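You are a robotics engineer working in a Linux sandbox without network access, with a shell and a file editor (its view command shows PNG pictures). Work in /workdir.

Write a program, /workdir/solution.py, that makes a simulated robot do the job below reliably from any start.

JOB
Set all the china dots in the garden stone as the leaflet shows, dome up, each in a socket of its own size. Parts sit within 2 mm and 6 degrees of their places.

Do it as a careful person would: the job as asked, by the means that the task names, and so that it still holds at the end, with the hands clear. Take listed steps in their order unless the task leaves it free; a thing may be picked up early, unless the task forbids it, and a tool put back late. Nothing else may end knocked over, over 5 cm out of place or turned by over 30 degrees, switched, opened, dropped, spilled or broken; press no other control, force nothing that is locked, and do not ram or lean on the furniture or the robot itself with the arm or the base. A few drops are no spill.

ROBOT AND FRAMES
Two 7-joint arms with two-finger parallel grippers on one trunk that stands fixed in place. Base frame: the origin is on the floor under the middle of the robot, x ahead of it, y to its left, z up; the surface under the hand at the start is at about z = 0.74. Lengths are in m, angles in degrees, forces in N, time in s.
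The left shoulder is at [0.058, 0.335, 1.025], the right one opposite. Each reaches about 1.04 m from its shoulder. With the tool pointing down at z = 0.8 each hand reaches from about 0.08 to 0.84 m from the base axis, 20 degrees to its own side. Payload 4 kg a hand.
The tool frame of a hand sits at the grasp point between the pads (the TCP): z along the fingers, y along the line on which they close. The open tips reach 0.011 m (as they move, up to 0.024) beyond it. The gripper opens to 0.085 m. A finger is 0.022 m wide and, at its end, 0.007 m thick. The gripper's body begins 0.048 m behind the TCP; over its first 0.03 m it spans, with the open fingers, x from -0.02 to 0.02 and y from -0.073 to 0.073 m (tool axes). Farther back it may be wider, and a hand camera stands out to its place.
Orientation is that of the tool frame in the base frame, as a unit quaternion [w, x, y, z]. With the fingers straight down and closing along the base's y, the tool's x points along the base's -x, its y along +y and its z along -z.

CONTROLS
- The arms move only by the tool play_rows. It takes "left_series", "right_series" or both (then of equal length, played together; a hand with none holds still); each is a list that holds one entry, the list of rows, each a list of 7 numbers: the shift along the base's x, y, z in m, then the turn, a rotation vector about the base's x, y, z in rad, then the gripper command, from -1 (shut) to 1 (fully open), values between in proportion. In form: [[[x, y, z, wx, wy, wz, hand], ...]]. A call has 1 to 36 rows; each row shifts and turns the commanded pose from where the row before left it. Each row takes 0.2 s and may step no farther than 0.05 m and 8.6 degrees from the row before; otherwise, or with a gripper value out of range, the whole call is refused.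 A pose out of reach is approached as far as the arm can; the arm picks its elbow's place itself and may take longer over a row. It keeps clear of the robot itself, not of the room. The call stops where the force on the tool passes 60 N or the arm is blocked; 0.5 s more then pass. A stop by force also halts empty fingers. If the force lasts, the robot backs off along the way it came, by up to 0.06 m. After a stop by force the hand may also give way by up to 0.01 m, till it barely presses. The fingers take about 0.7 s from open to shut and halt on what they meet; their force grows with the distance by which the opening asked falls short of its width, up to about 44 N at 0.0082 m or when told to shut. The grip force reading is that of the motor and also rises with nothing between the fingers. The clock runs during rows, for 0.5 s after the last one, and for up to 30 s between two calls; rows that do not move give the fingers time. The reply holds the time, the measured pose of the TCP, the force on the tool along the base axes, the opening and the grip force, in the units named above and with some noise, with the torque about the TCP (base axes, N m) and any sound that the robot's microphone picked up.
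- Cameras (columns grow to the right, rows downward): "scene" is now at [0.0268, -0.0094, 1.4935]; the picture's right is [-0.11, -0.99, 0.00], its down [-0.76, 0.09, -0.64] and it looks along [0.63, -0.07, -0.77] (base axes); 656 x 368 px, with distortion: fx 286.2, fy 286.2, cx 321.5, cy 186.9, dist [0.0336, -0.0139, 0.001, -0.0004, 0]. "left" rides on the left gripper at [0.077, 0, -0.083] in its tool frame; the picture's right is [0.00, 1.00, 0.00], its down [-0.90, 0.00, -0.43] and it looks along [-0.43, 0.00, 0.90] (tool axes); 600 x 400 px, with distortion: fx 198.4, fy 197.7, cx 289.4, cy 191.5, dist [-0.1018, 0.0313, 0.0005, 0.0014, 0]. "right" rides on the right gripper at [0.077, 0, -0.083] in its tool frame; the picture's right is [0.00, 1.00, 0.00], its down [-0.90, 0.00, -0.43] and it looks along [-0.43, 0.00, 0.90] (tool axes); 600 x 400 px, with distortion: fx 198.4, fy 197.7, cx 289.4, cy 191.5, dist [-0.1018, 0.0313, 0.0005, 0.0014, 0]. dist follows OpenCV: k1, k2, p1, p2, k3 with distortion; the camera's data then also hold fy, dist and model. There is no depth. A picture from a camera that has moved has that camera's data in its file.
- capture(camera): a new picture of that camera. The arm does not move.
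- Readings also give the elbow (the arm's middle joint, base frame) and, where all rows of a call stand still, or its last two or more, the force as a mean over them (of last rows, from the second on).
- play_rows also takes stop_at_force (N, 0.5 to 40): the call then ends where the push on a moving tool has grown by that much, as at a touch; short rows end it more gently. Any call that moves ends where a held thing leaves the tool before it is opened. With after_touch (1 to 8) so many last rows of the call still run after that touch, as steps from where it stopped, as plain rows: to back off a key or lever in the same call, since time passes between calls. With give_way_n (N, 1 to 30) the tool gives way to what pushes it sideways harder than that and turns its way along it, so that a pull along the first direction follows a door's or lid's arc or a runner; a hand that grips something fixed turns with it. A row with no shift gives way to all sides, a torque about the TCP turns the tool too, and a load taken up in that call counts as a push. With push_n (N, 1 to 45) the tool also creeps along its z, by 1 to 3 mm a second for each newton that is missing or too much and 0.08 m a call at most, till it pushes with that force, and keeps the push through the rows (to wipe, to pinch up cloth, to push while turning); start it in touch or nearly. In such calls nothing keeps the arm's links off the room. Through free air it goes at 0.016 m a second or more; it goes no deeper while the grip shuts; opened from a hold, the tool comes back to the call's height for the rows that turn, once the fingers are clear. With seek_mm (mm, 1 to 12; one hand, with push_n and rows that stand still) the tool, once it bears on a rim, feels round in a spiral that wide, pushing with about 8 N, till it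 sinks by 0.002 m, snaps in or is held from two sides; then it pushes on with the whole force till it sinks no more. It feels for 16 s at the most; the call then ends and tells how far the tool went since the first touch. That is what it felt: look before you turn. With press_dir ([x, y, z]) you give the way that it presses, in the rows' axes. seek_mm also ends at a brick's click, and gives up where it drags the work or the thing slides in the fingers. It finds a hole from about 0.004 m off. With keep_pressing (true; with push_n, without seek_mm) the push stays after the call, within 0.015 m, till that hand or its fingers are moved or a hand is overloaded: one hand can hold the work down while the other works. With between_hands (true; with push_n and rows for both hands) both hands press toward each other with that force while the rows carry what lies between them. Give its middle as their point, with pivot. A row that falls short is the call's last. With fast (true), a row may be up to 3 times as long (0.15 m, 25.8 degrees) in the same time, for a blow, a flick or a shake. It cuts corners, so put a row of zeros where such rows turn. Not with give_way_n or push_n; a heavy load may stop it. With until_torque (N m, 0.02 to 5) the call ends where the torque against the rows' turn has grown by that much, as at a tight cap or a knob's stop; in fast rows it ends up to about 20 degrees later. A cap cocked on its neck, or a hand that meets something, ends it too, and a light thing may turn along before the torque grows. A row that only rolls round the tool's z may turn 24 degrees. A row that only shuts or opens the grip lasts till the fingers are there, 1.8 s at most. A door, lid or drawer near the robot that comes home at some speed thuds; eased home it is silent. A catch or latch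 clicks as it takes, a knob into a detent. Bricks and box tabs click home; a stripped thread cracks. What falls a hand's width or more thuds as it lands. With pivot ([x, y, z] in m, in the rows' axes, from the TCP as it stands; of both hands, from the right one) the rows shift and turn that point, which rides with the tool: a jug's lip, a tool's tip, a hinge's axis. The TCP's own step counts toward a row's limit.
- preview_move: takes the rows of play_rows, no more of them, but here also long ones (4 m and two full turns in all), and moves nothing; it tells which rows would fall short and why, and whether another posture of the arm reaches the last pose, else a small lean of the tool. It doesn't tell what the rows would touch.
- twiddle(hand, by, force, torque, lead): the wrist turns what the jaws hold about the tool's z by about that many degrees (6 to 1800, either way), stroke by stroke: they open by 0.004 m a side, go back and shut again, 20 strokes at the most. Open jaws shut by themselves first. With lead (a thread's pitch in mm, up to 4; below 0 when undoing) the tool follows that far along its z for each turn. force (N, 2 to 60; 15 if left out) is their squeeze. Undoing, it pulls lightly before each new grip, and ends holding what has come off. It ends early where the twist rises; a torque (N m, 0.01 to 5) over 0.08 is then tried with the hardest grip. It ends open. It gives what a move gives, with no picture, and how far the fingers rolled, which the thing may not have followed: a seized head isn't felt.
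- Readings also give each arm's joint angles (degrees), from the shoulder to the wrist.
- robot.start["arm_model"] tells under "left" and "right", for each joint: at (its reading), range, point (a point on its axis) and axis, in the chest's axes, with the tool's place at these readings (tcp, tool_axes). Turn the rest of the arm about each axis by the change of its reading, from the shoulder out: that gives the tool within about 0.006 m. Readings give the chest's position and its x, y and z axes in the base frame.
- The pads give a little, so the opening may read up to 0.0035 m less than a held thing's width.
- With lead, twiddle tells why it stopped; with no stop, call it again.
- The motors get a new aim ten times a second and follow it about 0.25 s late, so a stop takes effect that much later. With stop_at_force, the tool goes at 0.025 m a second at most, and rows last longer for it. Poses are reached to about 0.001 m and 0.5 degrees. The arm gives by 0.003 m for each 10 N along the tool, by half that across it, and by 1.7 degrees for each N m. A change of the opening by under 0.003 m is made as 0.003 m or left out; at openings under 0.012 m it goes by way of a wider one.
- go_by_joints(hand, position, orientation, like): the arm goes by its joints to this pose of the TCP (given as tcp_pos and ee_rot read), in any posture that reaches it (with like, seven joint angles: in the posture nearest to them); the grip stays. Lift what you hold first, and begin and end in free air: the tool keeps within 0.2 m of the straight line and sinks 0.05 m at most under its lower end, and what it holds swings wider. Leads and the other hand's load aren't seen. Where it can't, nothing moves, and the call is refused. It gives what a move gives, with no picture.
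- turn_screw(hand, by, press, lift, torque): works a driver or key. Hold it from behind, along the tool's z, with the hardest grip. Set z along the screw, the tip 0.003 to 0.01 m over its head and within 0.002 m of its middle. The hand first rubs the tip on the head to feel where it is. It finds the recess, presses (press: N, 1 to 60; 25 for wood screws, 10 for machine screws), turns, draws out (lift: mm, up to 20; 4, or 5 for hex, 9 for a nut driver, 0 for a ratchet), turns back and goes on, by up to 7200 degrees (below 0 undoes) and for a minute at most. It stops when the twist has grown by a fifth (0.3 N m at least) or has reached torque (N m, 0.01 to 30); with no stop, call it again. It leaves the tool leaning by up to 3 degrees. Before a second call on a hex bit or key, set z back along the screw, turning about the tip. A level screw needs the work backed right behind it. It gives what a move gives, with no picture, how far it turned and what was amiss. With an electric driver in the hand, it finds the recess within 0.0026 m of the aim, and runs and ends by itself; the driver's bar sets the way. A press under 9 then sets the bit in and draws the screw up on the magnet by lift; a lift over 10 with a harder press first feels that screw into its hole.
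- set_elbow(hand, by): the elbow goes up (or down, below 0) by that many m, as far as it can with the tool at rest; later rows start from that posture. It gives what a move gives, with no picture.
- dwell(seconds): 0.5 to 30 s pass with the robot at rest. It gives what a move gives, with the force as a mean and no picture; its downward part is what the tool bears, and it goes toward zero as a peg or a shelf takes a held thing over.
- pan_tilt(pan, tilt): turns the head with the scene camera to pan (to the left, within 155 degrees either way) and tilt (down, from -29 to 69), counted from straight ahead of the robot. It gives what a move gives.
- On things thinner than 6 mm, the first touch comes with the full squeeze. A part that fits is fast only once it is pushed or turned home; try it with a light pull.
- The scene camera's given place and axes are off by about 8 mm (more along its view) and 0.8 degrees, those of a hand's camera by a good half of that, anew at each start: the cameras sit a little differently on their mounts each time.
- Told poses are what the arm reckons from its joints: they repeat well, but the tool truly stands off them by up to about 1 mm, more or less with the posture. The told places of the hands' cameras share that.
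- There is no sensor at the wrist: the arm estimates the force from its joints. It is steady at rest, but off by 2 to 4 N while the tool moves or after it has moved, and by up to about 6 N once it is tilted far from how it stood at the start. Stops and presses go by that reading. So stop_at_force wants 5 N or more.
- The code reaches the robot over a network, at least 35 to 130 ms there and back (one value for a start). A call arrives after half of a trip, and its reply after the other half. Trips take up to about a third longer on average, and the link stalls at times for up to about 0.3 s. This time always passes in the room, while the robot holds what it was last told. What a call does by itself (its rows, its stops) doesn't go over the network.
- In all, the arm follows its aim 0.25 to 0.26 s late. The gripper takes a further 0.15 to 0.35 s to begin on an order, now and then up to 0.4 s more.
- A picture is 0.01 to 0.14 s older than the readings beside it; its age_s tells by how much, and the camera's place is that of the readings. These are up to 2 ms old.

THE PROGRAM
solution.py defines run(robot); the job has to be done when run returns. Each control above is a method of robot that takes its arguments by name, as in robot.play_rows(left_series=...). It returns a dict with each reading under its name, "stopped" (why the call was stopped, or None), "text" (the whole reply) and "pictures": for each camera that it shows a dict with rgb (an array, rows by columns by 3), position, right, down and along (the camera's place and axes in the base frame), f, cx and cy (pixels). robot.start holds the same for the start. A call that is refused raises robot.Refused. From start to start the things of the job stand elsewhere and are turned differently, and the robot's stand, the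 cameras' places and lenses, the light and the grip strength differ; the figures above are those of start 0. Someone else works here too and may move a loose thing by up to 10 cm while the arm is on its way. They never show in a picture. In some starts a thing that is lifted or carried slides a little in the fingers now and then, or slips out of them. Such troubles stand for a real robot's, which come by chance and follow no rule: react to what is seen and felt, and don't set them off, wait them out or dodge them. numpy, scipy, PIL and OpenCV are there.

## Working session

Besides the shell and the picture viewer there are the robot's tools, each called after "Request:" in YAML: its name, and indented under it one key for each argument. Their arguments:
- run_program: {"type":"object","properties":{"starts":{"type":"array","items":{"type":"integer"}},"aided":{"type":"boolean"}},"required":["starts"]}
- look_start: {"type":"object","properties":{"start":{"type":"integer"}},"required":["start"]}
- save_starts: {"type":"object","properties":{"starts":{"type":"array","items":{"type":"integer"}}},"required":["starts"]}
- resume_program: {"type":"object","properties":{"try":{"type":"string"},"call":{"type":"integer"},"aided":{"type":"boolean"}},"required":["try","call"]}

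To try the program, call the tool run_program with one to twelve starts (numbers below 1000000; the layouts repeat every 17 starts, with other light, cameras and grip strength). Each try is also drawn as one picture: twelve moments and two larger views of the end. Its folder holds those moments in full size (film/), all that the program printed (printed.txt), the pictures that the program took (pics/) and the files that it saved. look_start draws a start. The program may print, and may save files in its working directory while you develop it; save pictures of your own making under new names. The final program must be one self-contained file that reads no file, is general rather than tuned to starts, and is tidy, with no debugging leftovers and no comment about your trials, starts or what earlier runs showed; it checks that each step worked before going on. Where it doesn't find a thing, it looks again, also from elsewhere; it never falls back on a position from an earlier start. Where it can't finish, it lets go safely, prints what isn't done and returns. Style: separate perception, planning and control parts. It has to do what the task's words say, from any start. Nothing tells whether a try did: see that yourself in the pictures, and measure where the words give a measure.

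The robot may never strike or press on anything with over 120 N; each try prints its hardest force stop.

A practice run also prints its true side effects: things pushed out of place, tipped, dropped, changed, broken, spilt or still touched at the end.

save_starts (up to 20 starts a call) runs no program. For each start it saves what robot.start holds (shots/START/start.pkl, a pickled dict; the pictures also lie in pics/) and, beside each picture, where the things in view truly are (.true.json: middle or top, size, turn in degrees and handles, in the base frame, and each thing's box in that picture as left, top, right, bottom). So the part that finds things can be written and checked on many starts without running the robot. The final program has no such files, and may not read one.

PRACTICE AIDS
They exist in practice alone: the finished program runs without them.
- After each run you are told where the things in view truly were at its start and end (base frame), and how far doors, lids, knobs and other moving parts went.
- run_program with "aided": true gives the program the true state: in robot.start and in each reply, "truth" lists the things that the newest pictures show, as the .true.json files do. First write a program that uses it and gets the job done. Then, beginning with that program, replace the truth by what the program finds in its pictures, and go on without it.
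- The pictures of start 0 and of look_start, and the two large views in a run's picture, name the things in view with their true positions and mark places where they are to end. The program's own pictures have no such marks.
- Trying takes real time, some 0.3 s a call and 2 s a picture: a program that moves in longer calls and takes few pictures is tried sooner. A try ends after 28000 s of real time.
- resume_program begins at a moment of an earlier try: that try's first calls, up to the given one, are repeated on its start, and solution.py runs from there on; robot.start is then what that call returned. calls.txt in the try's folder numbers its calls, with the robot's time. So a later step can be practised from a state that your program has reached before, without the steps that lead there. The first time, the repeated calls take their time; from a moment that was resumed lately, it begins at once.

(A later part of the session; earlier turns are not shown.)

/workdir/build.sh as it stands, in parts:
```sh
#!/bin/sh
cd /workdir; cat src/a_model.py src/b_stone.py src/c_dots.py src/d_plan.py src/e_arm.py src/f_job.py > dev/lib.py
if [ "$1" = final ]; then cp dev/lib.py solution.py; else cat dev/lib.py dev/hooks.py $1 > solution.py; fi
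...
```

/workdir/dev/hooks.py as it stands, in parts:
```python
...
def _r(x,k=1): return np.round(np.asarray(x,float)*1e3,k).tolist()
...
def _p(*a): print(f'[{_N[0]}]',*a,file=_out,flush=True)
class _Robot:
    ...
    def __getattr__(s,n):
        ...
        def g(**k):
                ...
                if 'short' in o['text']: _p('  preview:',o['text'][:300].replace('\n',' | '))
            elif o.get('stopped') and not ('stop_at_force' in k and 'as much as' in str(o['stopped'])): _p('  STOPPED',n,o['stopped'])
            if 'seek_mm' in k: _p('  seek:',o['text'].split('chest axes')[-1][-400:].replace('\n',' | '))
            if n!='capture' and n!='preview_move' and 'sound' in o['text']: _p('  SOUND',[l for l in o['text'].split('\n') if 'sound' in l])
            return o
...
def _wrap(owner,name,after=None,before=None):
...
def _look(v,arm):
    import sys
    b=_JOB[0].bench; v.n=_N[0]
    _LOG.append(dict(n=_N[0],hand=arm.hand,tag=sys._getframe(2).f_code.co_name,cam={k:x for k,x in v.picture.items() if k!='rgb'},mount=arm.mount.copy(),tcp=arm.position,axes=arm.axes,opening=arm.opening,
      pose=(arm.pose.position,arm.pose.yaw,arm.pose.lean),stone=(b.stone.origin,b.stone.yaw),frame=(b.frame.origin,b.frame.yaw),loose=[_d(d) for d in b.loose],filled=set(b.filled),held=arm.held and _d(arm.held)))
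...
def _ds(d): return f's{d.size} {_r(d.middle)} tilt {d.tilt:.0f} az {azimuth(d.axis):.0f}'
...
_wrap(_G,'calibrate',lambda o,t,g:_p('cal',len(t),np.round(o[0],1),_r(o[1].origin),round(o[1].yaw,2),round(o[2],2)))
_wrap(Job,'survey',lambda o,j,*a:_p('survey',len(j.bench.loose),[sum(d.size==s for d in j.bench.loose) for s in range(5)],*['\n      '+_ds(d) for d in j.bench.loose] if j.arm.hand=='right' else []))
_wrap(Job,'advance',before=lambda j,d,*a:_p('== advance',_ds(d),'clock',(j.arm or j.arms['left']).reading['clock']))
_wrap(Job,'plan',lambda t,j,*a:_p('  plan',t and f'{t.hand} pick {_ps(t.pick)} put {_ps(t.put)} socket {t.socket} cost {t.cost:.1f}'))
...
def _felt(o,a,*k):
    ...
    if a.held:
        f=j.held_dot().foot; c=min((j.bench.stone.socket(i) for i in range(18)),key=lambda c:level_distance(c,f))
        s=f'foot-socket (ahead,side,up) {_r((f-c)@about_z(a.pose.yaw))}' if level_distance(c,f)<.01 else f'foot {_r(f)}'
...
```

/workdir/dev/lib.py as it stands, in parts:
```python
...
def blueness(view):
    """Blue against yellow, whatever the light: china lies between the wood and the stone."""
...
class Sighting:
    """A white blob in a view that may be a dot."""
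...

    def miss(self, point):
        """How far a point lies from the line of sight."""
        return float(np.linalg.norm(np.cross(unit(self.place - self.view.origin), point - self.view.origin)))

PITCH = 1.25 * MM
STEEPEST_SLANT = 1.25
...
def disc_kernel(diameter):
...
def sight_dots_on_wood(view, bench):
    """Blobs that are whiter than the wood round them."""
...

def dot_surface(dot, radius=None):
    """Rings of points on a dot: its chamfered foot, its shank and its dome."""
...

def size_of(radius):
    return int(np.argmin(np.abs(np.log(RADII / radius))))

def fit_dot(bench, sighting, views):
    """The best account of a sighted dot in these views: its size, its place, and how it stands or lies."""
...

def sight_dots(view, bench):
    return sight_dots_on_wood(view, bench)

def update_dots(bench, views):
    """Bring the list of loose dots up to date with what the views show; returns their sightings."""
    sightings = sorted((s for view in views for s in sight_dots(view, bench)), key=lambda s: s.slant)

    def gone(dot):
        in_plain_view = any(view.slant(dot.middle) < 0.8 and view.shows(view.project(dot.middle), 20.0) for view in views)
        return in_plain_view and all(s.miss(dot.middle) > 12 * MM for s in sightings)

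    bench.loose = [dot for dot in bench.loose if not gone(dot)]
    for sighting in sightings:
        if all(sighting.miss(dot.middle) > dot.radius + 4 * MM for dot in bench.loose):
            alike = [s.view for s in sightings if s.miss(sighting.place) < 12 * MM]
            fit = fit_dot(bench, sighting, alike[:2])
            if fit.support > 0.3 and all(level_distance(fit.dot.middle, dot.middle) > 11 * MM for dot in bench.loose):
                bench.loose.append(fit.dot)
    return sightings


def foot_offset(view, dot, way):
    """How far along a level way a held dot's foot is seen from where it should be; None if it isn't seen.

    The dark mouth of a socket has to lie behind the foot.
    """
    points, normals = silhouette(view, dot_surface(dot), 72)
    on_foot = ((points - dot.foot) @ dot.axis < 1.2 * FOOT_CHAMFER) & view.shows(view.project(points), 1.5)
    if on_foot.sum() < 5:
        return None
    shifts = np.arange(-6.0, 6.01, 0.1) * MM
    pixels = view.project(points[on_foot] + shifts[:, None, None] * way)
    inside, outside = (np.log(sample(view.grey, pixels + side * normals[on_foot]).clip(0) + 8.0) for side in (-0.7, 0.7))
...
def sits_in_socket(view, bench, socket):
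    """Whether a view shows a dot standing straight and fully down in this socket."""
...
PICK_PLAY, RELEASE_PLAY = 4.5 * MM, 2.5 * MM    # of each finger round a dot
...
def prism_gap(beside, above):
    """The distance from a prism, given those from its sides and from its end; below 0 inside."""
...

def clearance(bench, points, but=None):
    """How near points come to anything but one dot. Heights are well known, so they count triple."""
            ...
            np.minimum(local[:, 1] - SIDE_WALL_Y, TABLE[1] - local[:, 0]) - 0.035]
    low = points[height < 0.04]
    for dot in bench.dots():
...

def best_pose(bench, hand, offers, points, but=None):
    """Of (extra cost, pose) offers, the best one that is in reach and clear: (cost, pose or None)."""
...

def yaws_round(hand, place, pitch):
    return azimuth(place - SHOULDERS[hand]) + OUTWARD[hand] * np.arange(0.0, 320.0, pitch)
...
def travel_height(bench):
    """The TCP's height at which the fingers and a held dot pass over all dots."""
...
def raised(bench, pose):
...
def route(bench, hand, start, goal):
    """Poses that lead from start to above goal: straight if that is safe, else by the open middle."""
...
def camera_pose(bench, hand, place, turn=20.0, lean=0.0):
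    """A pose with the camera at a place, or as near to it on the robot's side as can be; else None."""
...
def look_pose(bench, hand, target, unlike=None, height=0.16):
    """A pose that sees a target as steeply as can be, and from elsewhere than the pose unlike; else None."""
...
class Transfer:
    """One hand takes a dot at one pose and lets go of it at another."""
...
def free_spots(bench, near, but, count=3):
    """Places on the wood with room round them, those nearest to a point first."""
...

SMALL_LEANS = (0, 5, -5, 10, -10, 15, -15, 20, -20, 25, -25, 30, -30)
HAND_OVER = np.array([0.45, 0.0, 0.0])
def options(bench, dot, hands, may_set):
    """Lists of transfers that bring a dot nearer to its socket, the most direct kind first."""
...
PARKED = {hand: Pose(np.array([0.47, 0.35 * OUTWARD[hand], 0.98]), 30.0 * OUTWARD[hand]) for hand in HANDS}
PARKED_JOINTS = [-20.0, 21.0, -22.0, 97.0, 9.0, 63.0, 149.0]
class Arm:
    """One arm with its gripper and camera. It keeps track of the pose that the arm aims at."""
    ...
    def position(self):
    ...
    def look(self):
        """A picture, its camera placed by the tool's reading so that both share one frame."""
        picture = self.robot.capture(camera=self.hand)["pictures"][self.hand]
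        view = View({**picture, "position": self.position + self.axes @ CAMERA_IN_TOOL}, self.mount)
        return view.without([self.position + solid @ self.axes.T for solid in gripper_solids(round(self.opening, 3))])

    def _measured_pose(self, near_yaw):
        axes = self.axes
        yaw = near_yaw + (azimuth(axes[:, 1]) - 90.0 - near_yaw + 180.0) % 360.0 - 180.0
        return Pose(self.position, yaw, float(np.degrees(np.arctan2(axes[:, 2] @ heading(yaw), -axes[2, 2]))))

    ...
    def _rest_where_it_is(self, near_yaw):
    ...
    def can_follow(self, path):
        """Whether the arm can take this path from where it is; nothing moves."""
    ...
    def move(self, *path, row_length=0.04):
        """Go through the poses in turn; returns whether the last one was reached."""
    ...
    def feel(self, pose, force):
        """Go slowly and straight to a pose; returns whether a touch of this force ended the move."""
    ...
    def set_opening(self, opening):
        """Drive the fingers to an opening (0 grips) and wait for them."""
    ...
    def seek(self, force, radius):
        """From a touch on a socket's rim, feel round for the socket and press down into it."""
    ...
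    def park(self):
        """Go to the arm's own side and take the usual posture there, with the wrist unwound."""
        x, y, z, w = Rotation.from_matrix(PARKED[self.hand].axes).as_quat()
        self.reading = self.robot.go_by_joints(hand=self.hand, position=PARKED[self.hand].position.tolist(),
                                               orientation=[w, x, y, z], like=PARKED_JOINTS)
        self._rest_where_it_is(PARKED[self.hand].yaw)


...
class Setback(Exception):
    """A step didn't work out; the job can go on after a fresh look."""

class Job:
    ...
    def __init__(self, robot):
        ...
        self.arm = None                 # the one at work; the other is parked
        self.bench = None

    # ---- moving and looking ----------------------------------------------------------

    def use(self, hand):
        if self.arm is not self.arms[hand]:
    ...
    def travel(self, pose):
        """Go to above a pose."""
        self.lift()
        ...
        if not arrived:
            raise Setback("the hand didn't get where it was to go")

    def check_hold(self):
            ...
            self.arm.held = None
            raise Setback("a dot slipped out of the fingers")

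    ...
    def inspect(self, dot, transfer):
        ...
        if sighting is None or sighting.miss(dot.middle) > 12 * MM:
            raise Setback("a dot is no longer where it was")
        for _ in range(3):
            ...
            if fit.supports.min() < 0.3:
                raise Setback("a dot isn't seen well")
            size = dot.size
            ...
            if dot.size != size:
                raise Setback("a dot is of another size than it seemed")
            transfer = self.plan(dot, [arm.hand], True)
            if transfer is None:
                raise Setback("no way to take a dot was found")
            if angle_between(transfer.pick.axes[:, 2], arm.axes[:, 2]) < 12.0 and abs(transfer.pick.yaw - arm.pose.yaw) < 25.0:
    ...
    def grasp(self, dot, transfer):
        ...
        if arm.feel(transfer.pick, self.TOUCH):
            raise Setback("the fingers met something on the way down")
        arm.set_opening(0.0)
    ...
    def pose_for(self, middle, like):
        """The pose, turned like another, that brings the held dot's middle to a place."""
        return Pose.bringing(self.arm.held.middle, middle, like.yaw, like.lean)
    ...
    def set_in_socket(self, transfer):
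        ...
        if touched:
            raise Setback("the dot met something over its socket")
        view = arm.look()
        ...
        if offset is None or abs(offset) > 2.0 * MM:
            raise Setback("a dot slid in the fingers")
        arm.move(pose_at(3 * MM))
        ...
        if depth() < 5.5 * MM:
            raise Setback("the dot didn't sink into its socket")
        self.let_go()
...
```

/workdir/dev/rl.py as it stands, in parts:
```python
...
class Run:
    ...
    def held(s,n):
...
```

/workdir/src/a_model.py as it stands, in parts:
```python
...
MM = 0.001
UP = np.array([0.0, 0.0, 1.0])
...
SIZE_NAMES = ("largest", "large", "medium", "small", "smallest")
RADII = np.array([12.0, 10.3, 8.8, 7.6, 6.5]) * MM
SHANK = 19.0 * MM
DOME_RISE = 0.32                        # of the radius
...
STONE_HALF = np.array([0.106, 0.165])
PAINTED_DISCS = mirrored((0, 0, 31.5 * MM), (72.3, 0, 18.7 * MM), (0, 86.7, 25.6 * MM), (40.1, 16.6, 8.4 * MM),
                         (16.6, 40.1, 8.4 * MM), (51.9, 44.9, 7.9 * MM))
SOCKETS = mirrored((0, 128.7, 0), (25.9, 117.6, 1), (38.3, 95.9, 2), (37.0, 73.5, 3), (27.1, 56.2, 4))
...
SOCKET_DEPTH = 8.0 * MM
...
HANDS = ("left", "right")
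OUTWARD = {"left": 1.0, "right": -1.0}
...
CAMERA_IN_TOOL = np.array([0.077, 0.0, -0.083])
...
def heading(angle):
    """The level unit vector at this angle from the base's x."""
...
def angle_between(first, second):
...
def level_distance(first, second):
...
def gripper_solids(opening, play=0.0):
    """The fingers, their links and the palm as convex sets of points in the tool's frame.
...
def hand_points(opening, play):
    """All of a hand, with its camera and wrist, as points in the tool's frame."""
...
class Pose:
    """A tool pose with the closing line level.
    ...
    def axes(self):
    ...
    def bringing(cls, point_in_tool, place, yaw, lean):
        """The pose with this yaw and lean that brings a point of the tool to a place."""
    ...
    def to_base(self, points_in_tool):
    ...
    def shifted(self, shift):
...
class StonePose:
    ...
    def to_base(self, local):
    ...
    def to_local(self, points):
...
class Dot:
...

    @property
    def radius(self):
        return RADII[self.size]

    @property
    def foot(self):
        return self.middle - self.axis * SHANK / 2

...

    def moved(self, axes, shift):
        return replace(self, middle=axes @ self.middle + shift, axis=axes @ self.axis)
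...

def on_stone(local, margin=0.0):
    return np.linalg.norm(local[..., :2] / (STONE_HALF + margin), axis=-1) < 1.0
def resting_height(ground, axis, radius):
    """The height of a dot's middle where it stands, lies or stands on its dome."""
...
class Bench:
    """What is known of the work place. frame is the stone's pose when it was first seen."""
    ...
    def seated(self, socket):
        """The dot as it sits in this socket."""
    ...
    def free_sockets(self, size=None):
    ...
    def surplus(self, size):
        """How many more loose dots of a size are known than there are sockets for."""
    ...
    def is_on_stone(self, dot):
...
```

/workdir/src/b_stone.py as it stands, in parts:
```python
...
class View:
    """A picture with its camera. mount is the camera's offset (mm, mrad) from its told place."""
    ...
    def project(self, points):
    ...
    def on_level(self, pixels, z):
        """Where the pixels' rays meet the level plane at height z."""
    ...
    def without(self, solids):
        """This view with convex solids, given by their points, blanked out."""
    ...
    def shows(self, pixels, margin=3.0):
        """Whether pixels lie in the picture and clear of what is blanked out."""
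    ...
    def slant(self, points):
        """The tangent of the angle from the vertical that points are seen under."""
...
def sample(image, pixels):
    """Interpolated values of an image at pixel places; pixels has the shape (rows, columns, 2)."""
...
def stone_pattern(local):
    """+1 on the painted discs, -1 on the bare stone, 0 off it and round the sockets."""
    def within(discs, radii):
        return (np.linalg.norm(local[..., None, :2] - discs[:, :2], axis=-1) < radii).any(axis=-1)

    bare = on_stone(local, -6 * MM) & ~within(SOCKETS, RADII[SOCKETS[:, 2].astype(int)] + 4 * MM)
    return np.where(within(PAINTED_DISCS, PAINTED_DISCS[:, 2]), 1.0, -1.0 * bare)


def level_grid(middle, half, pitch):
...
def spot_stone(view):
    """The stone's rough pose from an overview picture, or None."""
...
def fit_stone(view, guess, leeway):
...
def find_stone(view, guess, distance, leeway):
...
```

```bash
cd /workdir && python3 - <<'E'
def sub(f,a,b,n=1):
    s=open(f).read(); assert s.count(a)>=1,(f,a); open(f,'w').write(s.replace(a,b,n))
f='src/c_dots.py'
sub(f,'''    def miss(self, point):
        """How far a point lies from the line of sight."""''','''    @property
    def doubt(self):
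        """Grows with the distance and the slant that the blob is seen from."""
        return float(np.linalg.norm(self.place - self.view.origin) * np.hypot(1.0, self.slant))

    def miss(self, point):
        """How far a point lies from the line of sight."""''')
sub(f,'''def dot_surface(dot''','''def sight_dots_on_stone(view, bench):
    """Blobs that are white where the stone should be bare."""
    grid = level_grid(bench.stone.origin, STONE_HALF[1], PITCH)
    pixels, local = view.project(grid), bench.stone.to_local(grid)
    seen = view.without([dot_surface(bench.seated(socket)) for socket in bench.filled]).shows(pixels, 2.0)
    painted = in_discs(local, PAINTED_DISCS, PAINTED_DISCS[:, 2] + 2.5 * MM)
    bare = seen & on_stone(local, -6 * MM) & ~painted & (view.slant(grid) < STEEPEST_SLANT)
    if bare.sum() < 1000:
        return []
    light, blue = np.log(np.maximum(sample(view.grey, pixels), 8.0)), sample(blueness(view), pixels)
    white = bare & (light > np.median(light[bare]) + 0.3) & (blue < np.median(blue[bare]) - 0.15)
    count, labels = cv2.connectedComponents(cv2.morphologyEx(white.astype(np.uint8), cv2.MORPH_OPEN, disc_kernel(0.005)))
    blobs = [grid[labels == label] for label in range(1, count)]
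    return [Sighting(view, view.on_level(view.project(blob.mean(axis=0)), bench.stone.origin[2] + 0.01),
                     float(np.sqrt(len(blob) / np.pi) * PITCH)) for blob in blobs if len(blob) * PITCH ** 2 > 30 * MM ** 2]


def dot_surface(dot''')
s=open(f).read()
a=s.index('def size_of(radius)'); b=s.index('def fit_dot(')
s=s[:a]+s[b:]
a=s.index('def sight_dots(view, bench)'); b=s.index('def foot_offset(')
s=s[:a]+'''def update_dots(bench, views):
    """Bring the list of loose dots up to date with what the views show; returns their sightings."""
    sightings = [s for view in views for s in sight_dots_on_wood(view, bench) + sight_dots_on_stone(view, bench)]
    sightings.sort(key=lambda s: s.doubt)

    def gone(dot):
        in_plain_view = any(view.slant(dot.middle) < 0.8 and view.shows(view.project(dot.middle), 20.0) for view in views)
        return in_plain_view and all(s.miss(dot.middle) > 12 * MM for s in sightings)

    bench.loose = [dot for dot in bench.loose if not gone(dot)]
    for sighting in sightings:
        known = min(bench.loose, key=lambda dot: sighting.miss(dot.middle), default=None)
        if known and sighting.miss(known.middle) > known.radius + 4 * MM:
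            known = None
        whole = sighting.view.shows(sighting.view.project(sighting.place), 15.0)
        if known and (sighting.doubt > 0.85 * known.doubt or not whole):
            continue
        alike = [s.view for s in sightings if s.miss(sighting.place) < 12 * MM and s.doubt < 1.5 * sighting.doubt]
        fit = fit_dot(bench, sighting, alike[:2])
        others = [dot for dot in bench.dots() if dot is not known]
        if fit.support > 0.3 and all(np.linalg.norm(fit.dot.middle - dot.middle) > 11 * MM for dot in others):
            if known is None:
                known = fit.dot
                bench.loose.append(known)
            known.become(fit.dot, sighting.doubt if whole else np.inf)
    return sightings


'''+s[b:]
open(f,'w').write(s)
sub('src/a_model.py','''    def moved(self, axes, shift):''','''    def become(self, seen, doubt):
        self.middle, self.axis, self.size, self.sunk, self.doubt = seen.middle, seen.axis, seen.size, seen.sunk, doubt

    def moved(self, axes, shift):''')
sub('src/a_model.py','''def on_stone(local''','''def in_discs(local, discs, radii):
    return (np.linalg.norm(local[..., None, :2] - discs[:, :2], axis=-1) < radii).any(axis=-1)


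def on_stone(local''')
sub('src/b_stone.py','''    def within(discs, radii):
        return (np.linalg.norm(local[..., None, :2] - discs[:, :2], axis=-1) < radii).any(axis=-1)

    bare = on_stone(local, -6 * MM) & ~within(SOCKETS, RADII[SOCKETS[:, 2].astype(int)] + 4 * MM)
    return np.where(within(PAINTED_DISCS, PAINTED_DISCS[:, 2]), 1.0, -1.0 * bare)
''','''    bare = on_stone(local, -6 * MM) & ~in_discs(local, SOCKETS, RADII[SOCKETS[:, 2].astype(int)] + 4 * MM)
    return np.where(in_discs(local, PAINTED_DISCS, PAINTED_DISCS[:, 2]), 1.0, -1.0 * bare)
''')
f='src/e_arm.py'
sub(f,'''        view = View({**picture, "position": self.position + self.axes @ CAMERA_IN_TOOL}, self.mount)
        return view.without([self.position + solid @ self.axes.T for solid in gripper_solids(round(self.opening, 3))])
''','''        view = View({**picture, "position": self.position + self.axes @ CAMERA_IN_TOOL}, self.mount)
        return view.without([self.position + solid @ self.axes.T for solid in gripper_solids(round(self.opening, 3))])

    def held_dot(self):
        """The dot in the fingers, in the base frame."""
        return self.held.moved(self.axes, self.position)
''')
sub(f,'''        """Go to the arm's own side and take the usual posture there, with the wrist unwound."""
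        x, y, z, w = Rotation.from_matrix(PARKED[self.hand].axes).as_quat()
        self.reading = self.robot.go_by_joints(hand=self.hand, position=PARKED[self.hand].position.tolist(),
                                               orientation=[w, x, y, z], like=PARKED_JOINTS)
        self._rest_where_it_is(PARKED[self.hand].yaw)
''','''        """Go to the arm's own side and take the usual posture there; returns whether that could be done."""
        pose = PARKED[self.hand]
        x, y, z, w = Rotation.from_matrix(pose.axes).as_quat()
        try:
            self.reading = self.robot.go_by_joints(hand=self.hand, position=pose.position.tolist(),
                                                   orientation=[w, x, y, z], like=PARKED_JOINTS)
        except self.robot.Refused:
            return False
        self._rest_where_it_is(pose.yaw)
        return not self.reading["stopped"]
''')
E
cat > src/f_job.py <<'E'
# ======================================================================================
# The job
# ======================================================================================

class Setback(Exception):
    """A step didn't work out; the job can go on after a fresh look."""


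class Job:
    TOUCH = 8.0                         # N, ends a move that may meet something
    SEATING = 12.0                      # N, guides a dot down a socket's chamfer
    SEATED_DEPTH = 5.5 * MM             # a foot that has sunk this far is in its socket
    CLOSE_LOOK = 0.23                   # the doubt under which a dot's size is trusted
    TURNS_PER_DOT = 10
    TURNS_PER_SIZE = 50

    # Camera places in the stone's frame, for the left hand; those of the right are their mirror image.
    CALIBRATION_VIEWS = (((-0.05, 0.04, 0.20), 15, 0), ((-0.04, 0.06, 0.145), 15, 0), ((-0.13, 0.06, 0.145), 15, 28),
                         ((-0.03, 0.02, 0.16), 80, 0), ((0.02, 0.05, 0.16), 160, 0), ((-0.02, 0.07, 0.19), 25, -15))
    SURVEY_VIEWS = ((-0.03, 0.15, 0.22), (-0.03, 0.38, 0.22), (-0.24, 0.38, 0.22), (-0.24, 0.10, 0.22))
    WIDE_VIEWS = ((-0.14, 0.02, 0.15), (0.08, 0.04, 0.16), (0.08, 0.24, 0.17), (0.15, 0.42, 0.22), (-0.12, 0.52, 0.22),
                  (-0.30, 0.48, 0.22), (-0.13, 0.25, 0.17), (-0.30, 0.22, 0.20), (-0.28, 0.02, 0.20))

    def __init__(self, robot):
        self.robot = robot
        self.arms = {hand: Arm(robot, hand) for hand in HANDS}
        self.arm = None                 # the one at work; the other is parked
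        self.bench = None

    # ---- moving ----------------------------------------------------------------------

    def use(self, hand):
        if self.arm is not self.arms[hand]:
            self.park()
            self.arm = self.arms[hand]
            self.bench.stone = self.arm.stone or self.bench.stone

    def park(self):
        if self.arm:
            self.lift()
            self.arm.move(*route(self.bench, self.arm.hand, self.arm.pose, PARKED[self.arm.hand]))
            self.arm.park()
            self.arm = None

    def lift(self):
        if self.arm.pose.position[2] < travel_height(self.bench) - 3 * MM:
            self.arm.move(raised(self.bench, self.arm.pose), row_length=0.02)

    def travel(self, pose):
        """Go to above a pose."""
        if pose is None:
            raise Setback("there is no pose for the hand")
        self.lift()
        self.check_hold()
        arrived = self.arm.move(*route(self.bench, self.arm.hand, self.arm.pose, pose)[1:])
        self.check_hold()
        if not arrived:
            raise Setback("the hand didn't get where it was to go")

    def check_hold(self):
        if self.arm.held and self.arm.opening < 1.2 * self.arm.held.radius:
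            self.lost_at, self.arm.held = self.arm.held_dot().middle, None
            raise Setback("a dot slipped out of the fingers")

    # ---- looking ---------------------------------------------------------------------

    def look(self):
        view = self.arm.look()
        return view.without([dot_surface(self.arm.held_dot())]) if self.arm.held else view

    def mirrored_place(self, local):
        return self.bench.stone.to_base(np.multiply(local, [1.0, OUTWARD[self.arm.hand], 1.0]))

    def spot_the_stone(self, picture=None):
        """The stone's rough pose, from a given picture of the head's camera or else from new ones."""
        stone = picture and spot_stone(View(picture))
        for pan, tilt in ((0, 52), (-25, 48), (25, 48), (0, 65), (0, 35)):
            if stone is None:
                self.robot.pan_tilt(pan=pan, tilt=tilt)
                stone = spot_stone(View(self.robot.capture(camera="scene")["pictures"]["scene"]))
        if stone is None:
            raise Setback("the stone isn't to be seen")
        return stone

    def calibrate_hand(self):
        """Find how the hand's camera sits, and the stone's pose as this arm reckons it."""
        traces = []
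        for place, turn, lean in self.CALIBRATION_VIEWS:
            pose = camera_pose(self.bench, self.arm.hand, self.mirrored_place(place), turn, lean)
            if pose and self.attempt(self.travel, pose):
                found = find_stone(self.look(), self.bench.stone, 0.03, 8.0)
                traces += [found[1]] if found else []
        mount, stone, miss = calibrate(traces, self.bench.stone) if len(traces) >= 4 else (None, None, np.inf)
        if miss > 0.35:
            self.park()
            self.bench.stone = self.spot_the_stone()
            raise Setback("the stone wasn't seen well enough to set the camera by")
        self.arm.mount, self.arm.stone, self.bench.stone = mount, stone, stone
        if level_distance(stone.origin, self.bench.frame.origin) < 0.025:
            self.bench.frame = stone

    def refit_stone(self, view):
        """Measure the stone anew; returns whether it was seen, and where it was thought to be."""
        bench = self.bench
        found = fit_stone(view.without([dot_surface(dot) for dot in bench.dots()]), bench.stone, 0.5)
        if found:
            self.arm.stone = bench.stone = found[0]
        return bool(found)

    def follow_stone(self):
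        """Find the stone again after it has been moved."""
        self.park()
        self.bench.stone = self.spot_the_stone()
        for hand in HANDS:
            self.use(hand)
            self.travel(camera_pose(self.bench, hand, self.bench.frame.origin * [0, 0, 0] + self.mirrored_place((-0.04, 0.04, 0.17))))
            found = find_stone(self.look(), self.bench.stone, 0.03, 0.5)
            self.arm.stone = self.bench.stone = found[0] if found else self.bench.stone

    def survey(self, places):
        """Look down from these places and take note of the dots."""
        views = []
        for place in places:
            pose = camera_pose(self.bench, self.arm.hand, place)
            if pose and self.attempt(self.travel, pose):
                views.append(self.look())
        update_dots(self.bench, views)

    def survey_all(self, local_places):
        for hand in sorted(HANDS, key=lambda hand: self.arms[hand] is not self.arm):
            self.use(hand)
            self.survey([self.mirrored_place(place) for place in local_places])

    def measure(self, dot, unlike=None):
        """Look at a dot from close above for its size and how it stands or lies; returns its sighting."""
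        self.travel(look_pose(self.bench, self.arm.hand, dot.middle, unlike))
        dot.doubt = np.inf
        sightings = update_dots(self.bench, [self.look()])
        if dot.doubt == np.inf:
            self.bench.loose = [other for other in self.bench.loose if other is not dot]
            raise Setback("a dot is no longer where it was")
        dot.doubt = min(dot.doubt, self.CLOSE_LOOK)
        return min(sightings, key=lambda sighting: sighting.miss(dot.middle))

    # ---- one dot ---------------------------------------------------------------------

    def plan(self, dot, hands, may_set):
        """The best transfer for a dot that its arm can follow, with that arm at work; else None."""
        for found in options(self.bench, dot, hands, may_set):
            best = {hand: [transfer for transfer in found if transfer.hand == hand][:4] for hand in hands}
            order = sorted((hand for hand in hands if best[hand]),
                           key=lambda hand: best[hand][0].cost - 0.5 * (self.arms[hand] is self.arm))
            for transfer in (transfer for hand in order for transfer in best[hand]):
                self.use(transfer.hand)
                if self.arm.can_follow([*route(self.bench, transfer.hand, self.arm.pose, transfer.pick), transfer.pick,
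                                        *route(self.bench, transfer.hand, transfer.pick, transfer.put), transfer.put]):
                    return transfer
        return None

    def approach(self, dot, may_set):
        """Measure a dot from above and from over its grasp; returns the transfer that fits what is seen."""
        size = dot.size
        transfer = self.plan(dot, HANDS, may_set)
        if transfer is None:
            self.use(nearer_hand(dot.middle))
        self.arm.asked_opening = 2 * dot.radius + 2 * PICK_PLAY
        before = replace(dot)
        sighting = self.measure(dot, transfer and raised(self.bench, transfer.pick))
        for _ in range(4):
            if dot.size != size:
                raise Setback("a dot is of another size than it seemed")
            if transfer is None or angle_between(dot.axis, before.axis) > 10.0:
                hand = self.arm.hand
                transfer = self.plan(dot, HANDS, may_set)
                if transfer is None:
                    return None
                if transfer.hand != hand:
                    sighting = self.measure(dot, raised(self.bench, transfer.pick))
            before = replace(dot)
            self.arm.asked_opening = transfer.width + 2 * PICK_PLAY
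            self.travel(transfer.pick)
            fit = fit_dot(self.bench, sighting, [sighting.view, self.look()])
            if fit.supports.min() < 0.3:
                dot.failed.append((transfer.hand, transfer.pick))
                raise Setback("a dot isn't seen well")
            dot.become(fit.dot, dot.doubt)
            if dot.size == size:
                transfer = self.plan(dot, [self.arm.hand], may_set)
                if transfer and abs(transfer.pick.lean - self.arm.pose.lean) < 12.0 and abs(transfer.pick.yaw - self.arm.pose.yaw) < 25.0:
                    return transfer
        raise Setback("the looks at a dot don't agree")

    def grasp(self, dot, transfer):
        arm = self.arm
        dot.failed.append((transfer.hand, transfer.pick))
        self.travel(transfer.pick)
        if arm.feel(transfer.pick, self.TOUCH):
            raise Setback("the fingers met something on the way down")
        arm.set_opening(0.0)
        if abs(arm.opening + 0.3 * MM - transfer.width) > 1.1 * MM:
            arm.set_opening(max(arm.opening, transfer.width) + 2 * PICK_PLAY)
            raise Setback("the fingers didn't close on the dot as they should")
        dot.failed.clear()
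        arm.held = dot.moved(arm.axes.T, -arm.axes.T @ arm.position)
        arm.held.middle[1] = 0.0
        self.bench.loose.remove(dot)

    def pose_for(self, middle, like):
        """The pose, turned like another, that brings the held dot's middle to a place."""
        return Pose.bringing(self.arm.held.middle, middle, like.yaw, like.lean)

    def check_room(self, view, pose):
        """See that nothing has come to lie where the hand and its dot are to go."""
        update_dots(self.bench, [view])
        bare = replace(self.bench, filled=set())
        dot = self.arm.held.moved(pose.axes, pose.position)
        points = np.vstack([dot_surface(dot), pose.to_base(hand_points(self.arm.opening // MM * MM, RELEASE_PLAY))])
        if dot_clearance(bare.loose, points) < 0.0:
            raise Setback("a dot lies in the way")

    def let_go(self):
        self.arm.set_opening(self.arm.opening + 2 * RELEASE_PLAY + MM)
        self.arm.held = None
        self.lift()

    def put_down(self, transfer):
        pose = self.pose_for(transfer.result.middle, transfer.put)
        self.travel(pose)
        self.check_room(self.look(), pose)
        self.arm.feel(pose.shifted(-6 * MM * UP), self.TOUCH)
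        self.check_hold()
        self.bench.loose.append(transfer.result)
        self.let_go()

    def set_in_socket(self, transfer):
        arm, bench, socket = self.arm, self.bench, transfer.socket

        def pose_at(height):
            return self.pose_for(bench.stone.socket(socket) + (height + SHANK / 2) * UP, transfer.put)

        def sunk():
            self.check_hold()
            return bench.stone.origin[2] - arm.held_dot().foot[2] > self.SEATED_DEPTH

        self.travel(pose_at(0.0))
        view = self.look()
        if not self.refit_stone(view):
            self.stone_lost = True
            raise Setback("the stone isn't where it was")
        self.check_room(view, pose_at(-SOCKET_DEPTH))
        touched = arm.feel(pose_at(5 * MM), self.TOUCH)
        self.check_hold()
        if touched:
            raise Setback("the dot met something over its socket")
        self.refit_stone(view := self.arm.look()) if False else None
        view = arm.look()
        self.refit_stone(view.without([dot_surface(arm.held_dot())]))
        offset = foot_offset(view, arm.held_dot(), heading(arm.pose.yaw))
        if offset is None or abs(offset) > 2.0 * MM:
            raise Setback("a dot slid in the fingers")
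        arm.move(pose_at(3 * MM))
        self.check_hold()
        arm.feel(pose_at(-SOCKET_DEPTH - 6 * MM), self.SEATING)
        if not sunk():
            arm.seek(self.SEATING, 3 * MM)
        if not sunk():
            raise Setback("the dot didn't sink into its socket")
        self.let_go()
        bench.filled.add(socket)
        if not sits_in_socket(self.look(), bench, socket):
            self.check_socket(socket)

    def check_socket(self, socket):
        """Look at a socket from close above, and take note if no dot sits in it."""
        self.travel(look_pose(self.bench, self.arm.hand, self.bench.stone.socket(socket)))
        view = self.look()
        self.refit_stone(view)
        if not sits_in_socket(view, self.bench, socket):
            self.bench.filled.discard(socket)
            self.lost_at = self.bench.stone.socket(socket)
            raise Setback("a dot doesn't sit in its socket")

    def advance(self, dot, may_set):
        """Take a dot one transfer nearer to its socket, or out of the way."""
        dot.turns += 1
        transfer = self.approach(dot, may_set)
        if transfer is None:
            neighbour = nearest_neighbour(self.bench, dot)
            dot, transfer = neighbour, neighbour and self.approach(neighbour, False)
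        if transfer is None:
            raise Setback("no way to take a dot was found")
        self.grasp(dot, transfer)
        if transfer.socket is None:
            self.put_down(transfer)
        else:
            self.set_in_socket(transfer)

    # ---- setbacks --------------------------------------------------------------------

    def attempt(self, step, *arguments):
        """Try a step; returns whether it worked."""
        try:
            step(*arguments)
        except (Setback, self.robot.Refused) as setback:
            print(f"Setback: {setback}.")
            return False
        return True

    def put_aside(self):
        """Stand or lay the held dot on a free place nearby, or else let it down where it is."""
        self.lift()
        for transfer in places_aside(self.bench, self.arm.hand, self.arm.pose, self.arm.held):
            if self.arm.held:
                self.attempt(self.put_down, transfer)
        if self.arm.held:
            self.lost_at = self.arm.held_dot().middle
            self.arm.feel(self.arm.pose.shifted(-0.09 * UP), self.TOUCH)
            self.let_go()

    def recover(self):
        """After a setback: empty the hand, and look for what has gone astray."""
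        if self.arm and self.arm.held:
            self.put_aside()
        if self.stone_lost:
            self.stone_lost = False
            self.attempt(self.follow_stone)
        if self.lost_at is not None:
            place, self.lost_at = self.lost_at, None
            self.use(nearer_hand(place))
            above = np.array([*place[:2], self.bench.stone.origin[2] + 0.17])
            self.survey([above, above + [-0.1, 0.05 * OUTWARD[self.arm.hand], 0.0]])

    # ---- all dots --------------------------------------------------------------------

    def candidates(self):
        return [dot for dot in self.bench.loose if dot.turns < self.TURNS_PER_DOT]

    def next_dot(self, size):
        """A stray dot on the stone, else one of this size: on the working hand's side and outermost first."""
        side = OUTWARD[self.arm.hand] if self.arm else 1.0
        dots = [dot for dot in self.candidates() if dot.size == size or self.bench.is_on_stone(dot)]
        return min(dots, key=lambda dot: (not self.bench.is_on_stone(dot), dot.middle[1] * side < 0, -abs(dot.middle[1])),
                   default=None)

    def remeasure(self, size, suspect):
        """Look closely at the suspects among the dots till one turns out to be of this size."""
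        for dot in sorted(filter(suspect, self.bench.loose), key=lambda dot: (abs(dot.size - size), -dot.doubt)):
            if self.next_dot(size) is None and dot in self.bench.loose:
                self.use(nearer_hand(dot.middle))
                self.attempt(self.measure, dot)

    def search(self, size):
        """Look for a dot of this size, ever more widely; returns whether one was found."""
        def in_surplus(dot):
            return self.bench.surplus(dot.size) > 0 and dot.doubt > self.CLOSE_LOOK

        for look in (lambda: self.remeasure(size, in_surplus), lambda: self.survey_all(self.SURVEY_VIEWS),
                     lambda: self.remeasure(size, in_surplus), lambda: self.survey_all(self.WIDE_VIEWS),
                     lambda: self.remeasure(size, lambda dot: abs(dot.size - size) < 3)):
            look()
            if self.next_dot(size) or not self.bench.free_sockets(size):
                return True
        return False

    def set_size(self, size):
        for _ in range(self.TURNS_PER_SIZE):
            if not self.bench.free_sockets(size):
                return
            dot = self.next_dot(size)
            if dot is None:
                if not self.search(size):
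                    return
            elif not self.attempt(self.advance, dot, dot.size == size):
                self.recover()

    def check_all_sockets(self):
        """Look over both halves of the stone, and more closely at any socket that is in doubt."""
        for hand in sorted(HANDS, key=lambda hand: self.arms[hand] is not self.arm):
            self.use(hand)
            self.travel(camera_pose(self.bench, hand, self.mirrored_place((0.0, 0.09, 0.16))))
            view = self.look()
            self.refit_stone(view)
            for socket in [socket for socket in self.bench.filled if SOCKETS[socket, 1] * OUTWARD[hand] > 0]:
                if not sits_in_socket(view, self.bench, socket) and not self.attempt(self.check_socket, socket):
                    self.recover()

    def prepare(self):
        for arm in [arm for arm in self.arms.values() if not arm.park()]:
            if not arm.park():
                arm.move(arm.pose.shifted(0.05 * UP), PARKED[arm.hand])
                arm.park()
        stone = self.spot_the_stone(self.robot.start["pictures"].get("scene"))
        self.bench = Bench(stone, stone)
        for hand in HANDS:
            for _ in range(3):
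                self.use(hand)
                if self.attempt(self.calibrate_hand):
                    break
            else:
                raise Setback("a hand's camera couldn't be set by the stone")
            self.survey([self.mirrored_place(place) for place in self.SURVEY_VIEWS])

    def work(self):
        self.prepare()
        for _ in range(2):
            for size in range(len(RADII)):
                self.set_size(size)
            self.attempt(self.check_all_sockets)
            if not self.bench.free_sockets():
                break
            for dot in self.bench.loose:
                dot.turns = 0

    def run(self):
        self.lost_at, self.stone_lost = None, False
        self.attempt(self.work)
        if self.arm and self.arm.held:
            self.put_aside()
        self.park()
        empty = [SIZE_NAMES[int(SOCKETS[socket, 2])] for socket in
                 (self.bench.free_sockets() if self.bench else range(len(SOCKETS)))]
        print(f"Not done: no dot is set in {len(empty)} sockets ({', '.join(empty)})." if empty else "All dots are set.")


def run(robot):
    Job(robot).run()

E
python3 - <<'E'
def sub(f,a,b,n=1):
    s=open(f).read(); assert s.count(a)>=1,(f,a); open(f,'w').write(s.replace(a,b,n))
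f='/workdir/src/f_job.py'
sub(f,'''        self.refit_stone(view := self.arm.look()) if False else None\n''','')
sub(f,'self.bench.frame.origin * [0, 0, 0] + ','')
sub(f,'''        bare = replace(self.bench, filled=set())
''','')
sub(f,'dot_clearance(bare.loose, points)','dot_clearance(self.bench.loose, points)')
sub(f,'hand_points(self.arm.opening // MM * MM, RELEASE_PLAY)','hand_points(round(self.arm.opening, 3), RELEASE_PLAY)')
sub(f,'''        self.lost_at, self.stone_lost = None, False
        self.attempt(self.work)''','''        self.attempt(self.work)''')
sub(f,'''        self.bench = None

''','''        self.bench = None
        self.lost_at = None             # where a dot went astray that is still to be looked for
        self.stone_lost = False

''')
f='/workdir/src/d_plan.py'
s=open(f).read()
a=s.index('    low = points[height < 0.04]'); b=s.index('def best_pose')
s=s[:a]+'''    dots = [dot for dot in bench.dots() if dot is not but]
    return min(dot_clearance(dots, points[height < 0.06]), *(gap.min() for gap in gaps))


'''+s[b:]
s=s.replace('''def clearance(bench''','''def dot_clearance(dots, points):
    """How near points come to any of these dots."""
    least = np.inf
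    for dot in dots:
        near = points[np.abs(points - dot.middle).max(axis=1) < 0.03] - dot.middle
        if len(near):
            along = near @ dot.axis
            beside = np.linalg.norm(near - np.outer(along, dot.axis), axis=1) - dot.radius
            least = min(least, prism_gap(beside, np.maximum(-along, along - DOME_RISE * dot.radius) - SHANK / 2).min())
    return least


def clearance(bench''')
s=s.replace('''def yaws_round(''','''def nearer_hand(place):
    return "left" if place[1] > 0 else "right"


def yaws_round(''')
s=s.replace('''SMALL_LEANS =''','''def places_aside(bench, hand, pose, held):
    """Transfers that put a held dot down nearby, tilted as it is now."""
    dot, found = held.moved(pose.axes, pose.position), []
    for spot in free_spots(bench, dot.middle, None, 12):
        middle = np.array([*spot[:2], resting_height(spot[2], dot.axis, dot.radius)])
        offers = [(0.01 * abs(yaw - pose.yaw), Pose.bringing(held.middle, middle, yaw, pose.lean))
                  for yaw in yaws_round(hand, spot, 10.0)]
        cost, put = best_pose(bench, hand, offers, hand_points(2 * dot.radius, RELEASE_PLAY))
        if put and len(found) < 3:
            found.append(Transfer(hand, pose, put, 2 * dot.radius, held.moved(put.axes, put.position), None, cost))
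    return found


def nearest_neighbour(bench, dot):
    """The loose dot that is most in the way of another, or None."""
    near = [other for other in bench.loose if other is not dot and level_distance(other.middle, dot.middle) < 0.08]
    return min(near, key=lambda other: level_distance(other.middle, dot.middle), default=None)


SMALL_LEANS =''')
open(f,'w').write(s)
f='/workdir/dev/hooks.py'
sub(f,"f=j.held_dot().foot","f=a.held_dot().foot")
sub(f,"tag=sys._getframe(2).f_code.co_name","tag=sys._getframe(2).f_code.co_name+'/'+sys._getframe(3).f_code.co_name")
sub(f,"""_wrap(Job,'survey',lambda o,j,*a:_p('survey',len(j.bench.loose),[sum(d.size==s for d in j.bench.loose) for s in range(5)],*['\\n      '+_ds(d) for d in j.bench.loose] if j.arm.hand=='right' else []))""",
"""_wrap(Job,'survey',lambda o,j,*a:_p('survey',len(j.bench.loose),'surplus',[j.bench.surplus(s) for s in range(5)],*['\\n      '+_ds(d) for d in j.bench.loose] if j.arm.hand=='right' or _N[0]>60 else []))
_wrap(Job,'measure',lambda o,j,d,*a:_p('  measured',_ds(d),round(d.doubt,2),'surplus',[j.bench.surplus(s) for s in range(5)]))
_wrap(Job,'search',lambda o,j,s:_p('search done',o),lambda j,s:_p('SEARCH',s))
_wrap(_G,'sight_dots_on_stone',lambda o,v,b:o and _p('  ON STONE',[(_r(b.stone.to_local(s.place),0),_r(s.radius)) for s in o]))
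_wrap(Arm,'park',lambda o,a:o or _p('  PARK FAILED',a.hand))""")
sub(f,"""elif o.get('stopped') and not ('stop_at_force' in k and 'as much as' in str(o['stopped'])):""","""elif o.get('stopped') and 'seek_mm' not in k and not ('stop_at_force' in k and 'as much as' in str(o['stopped'])):""")
sub(f,"""_p('  seek:',o['text'].split('chest axes')[-1][-400:].replace('\\n',' | '))""","""_p('  seek:',o['stopped'])""")
E
cd /workdir; ./build.sh && python3 -c "
import sys; sys.path.insert(0,'dev'); import lib" && python3 -m pyflakes dev/lib.py 2>/dev/null | head
```

```text
(no output)
```

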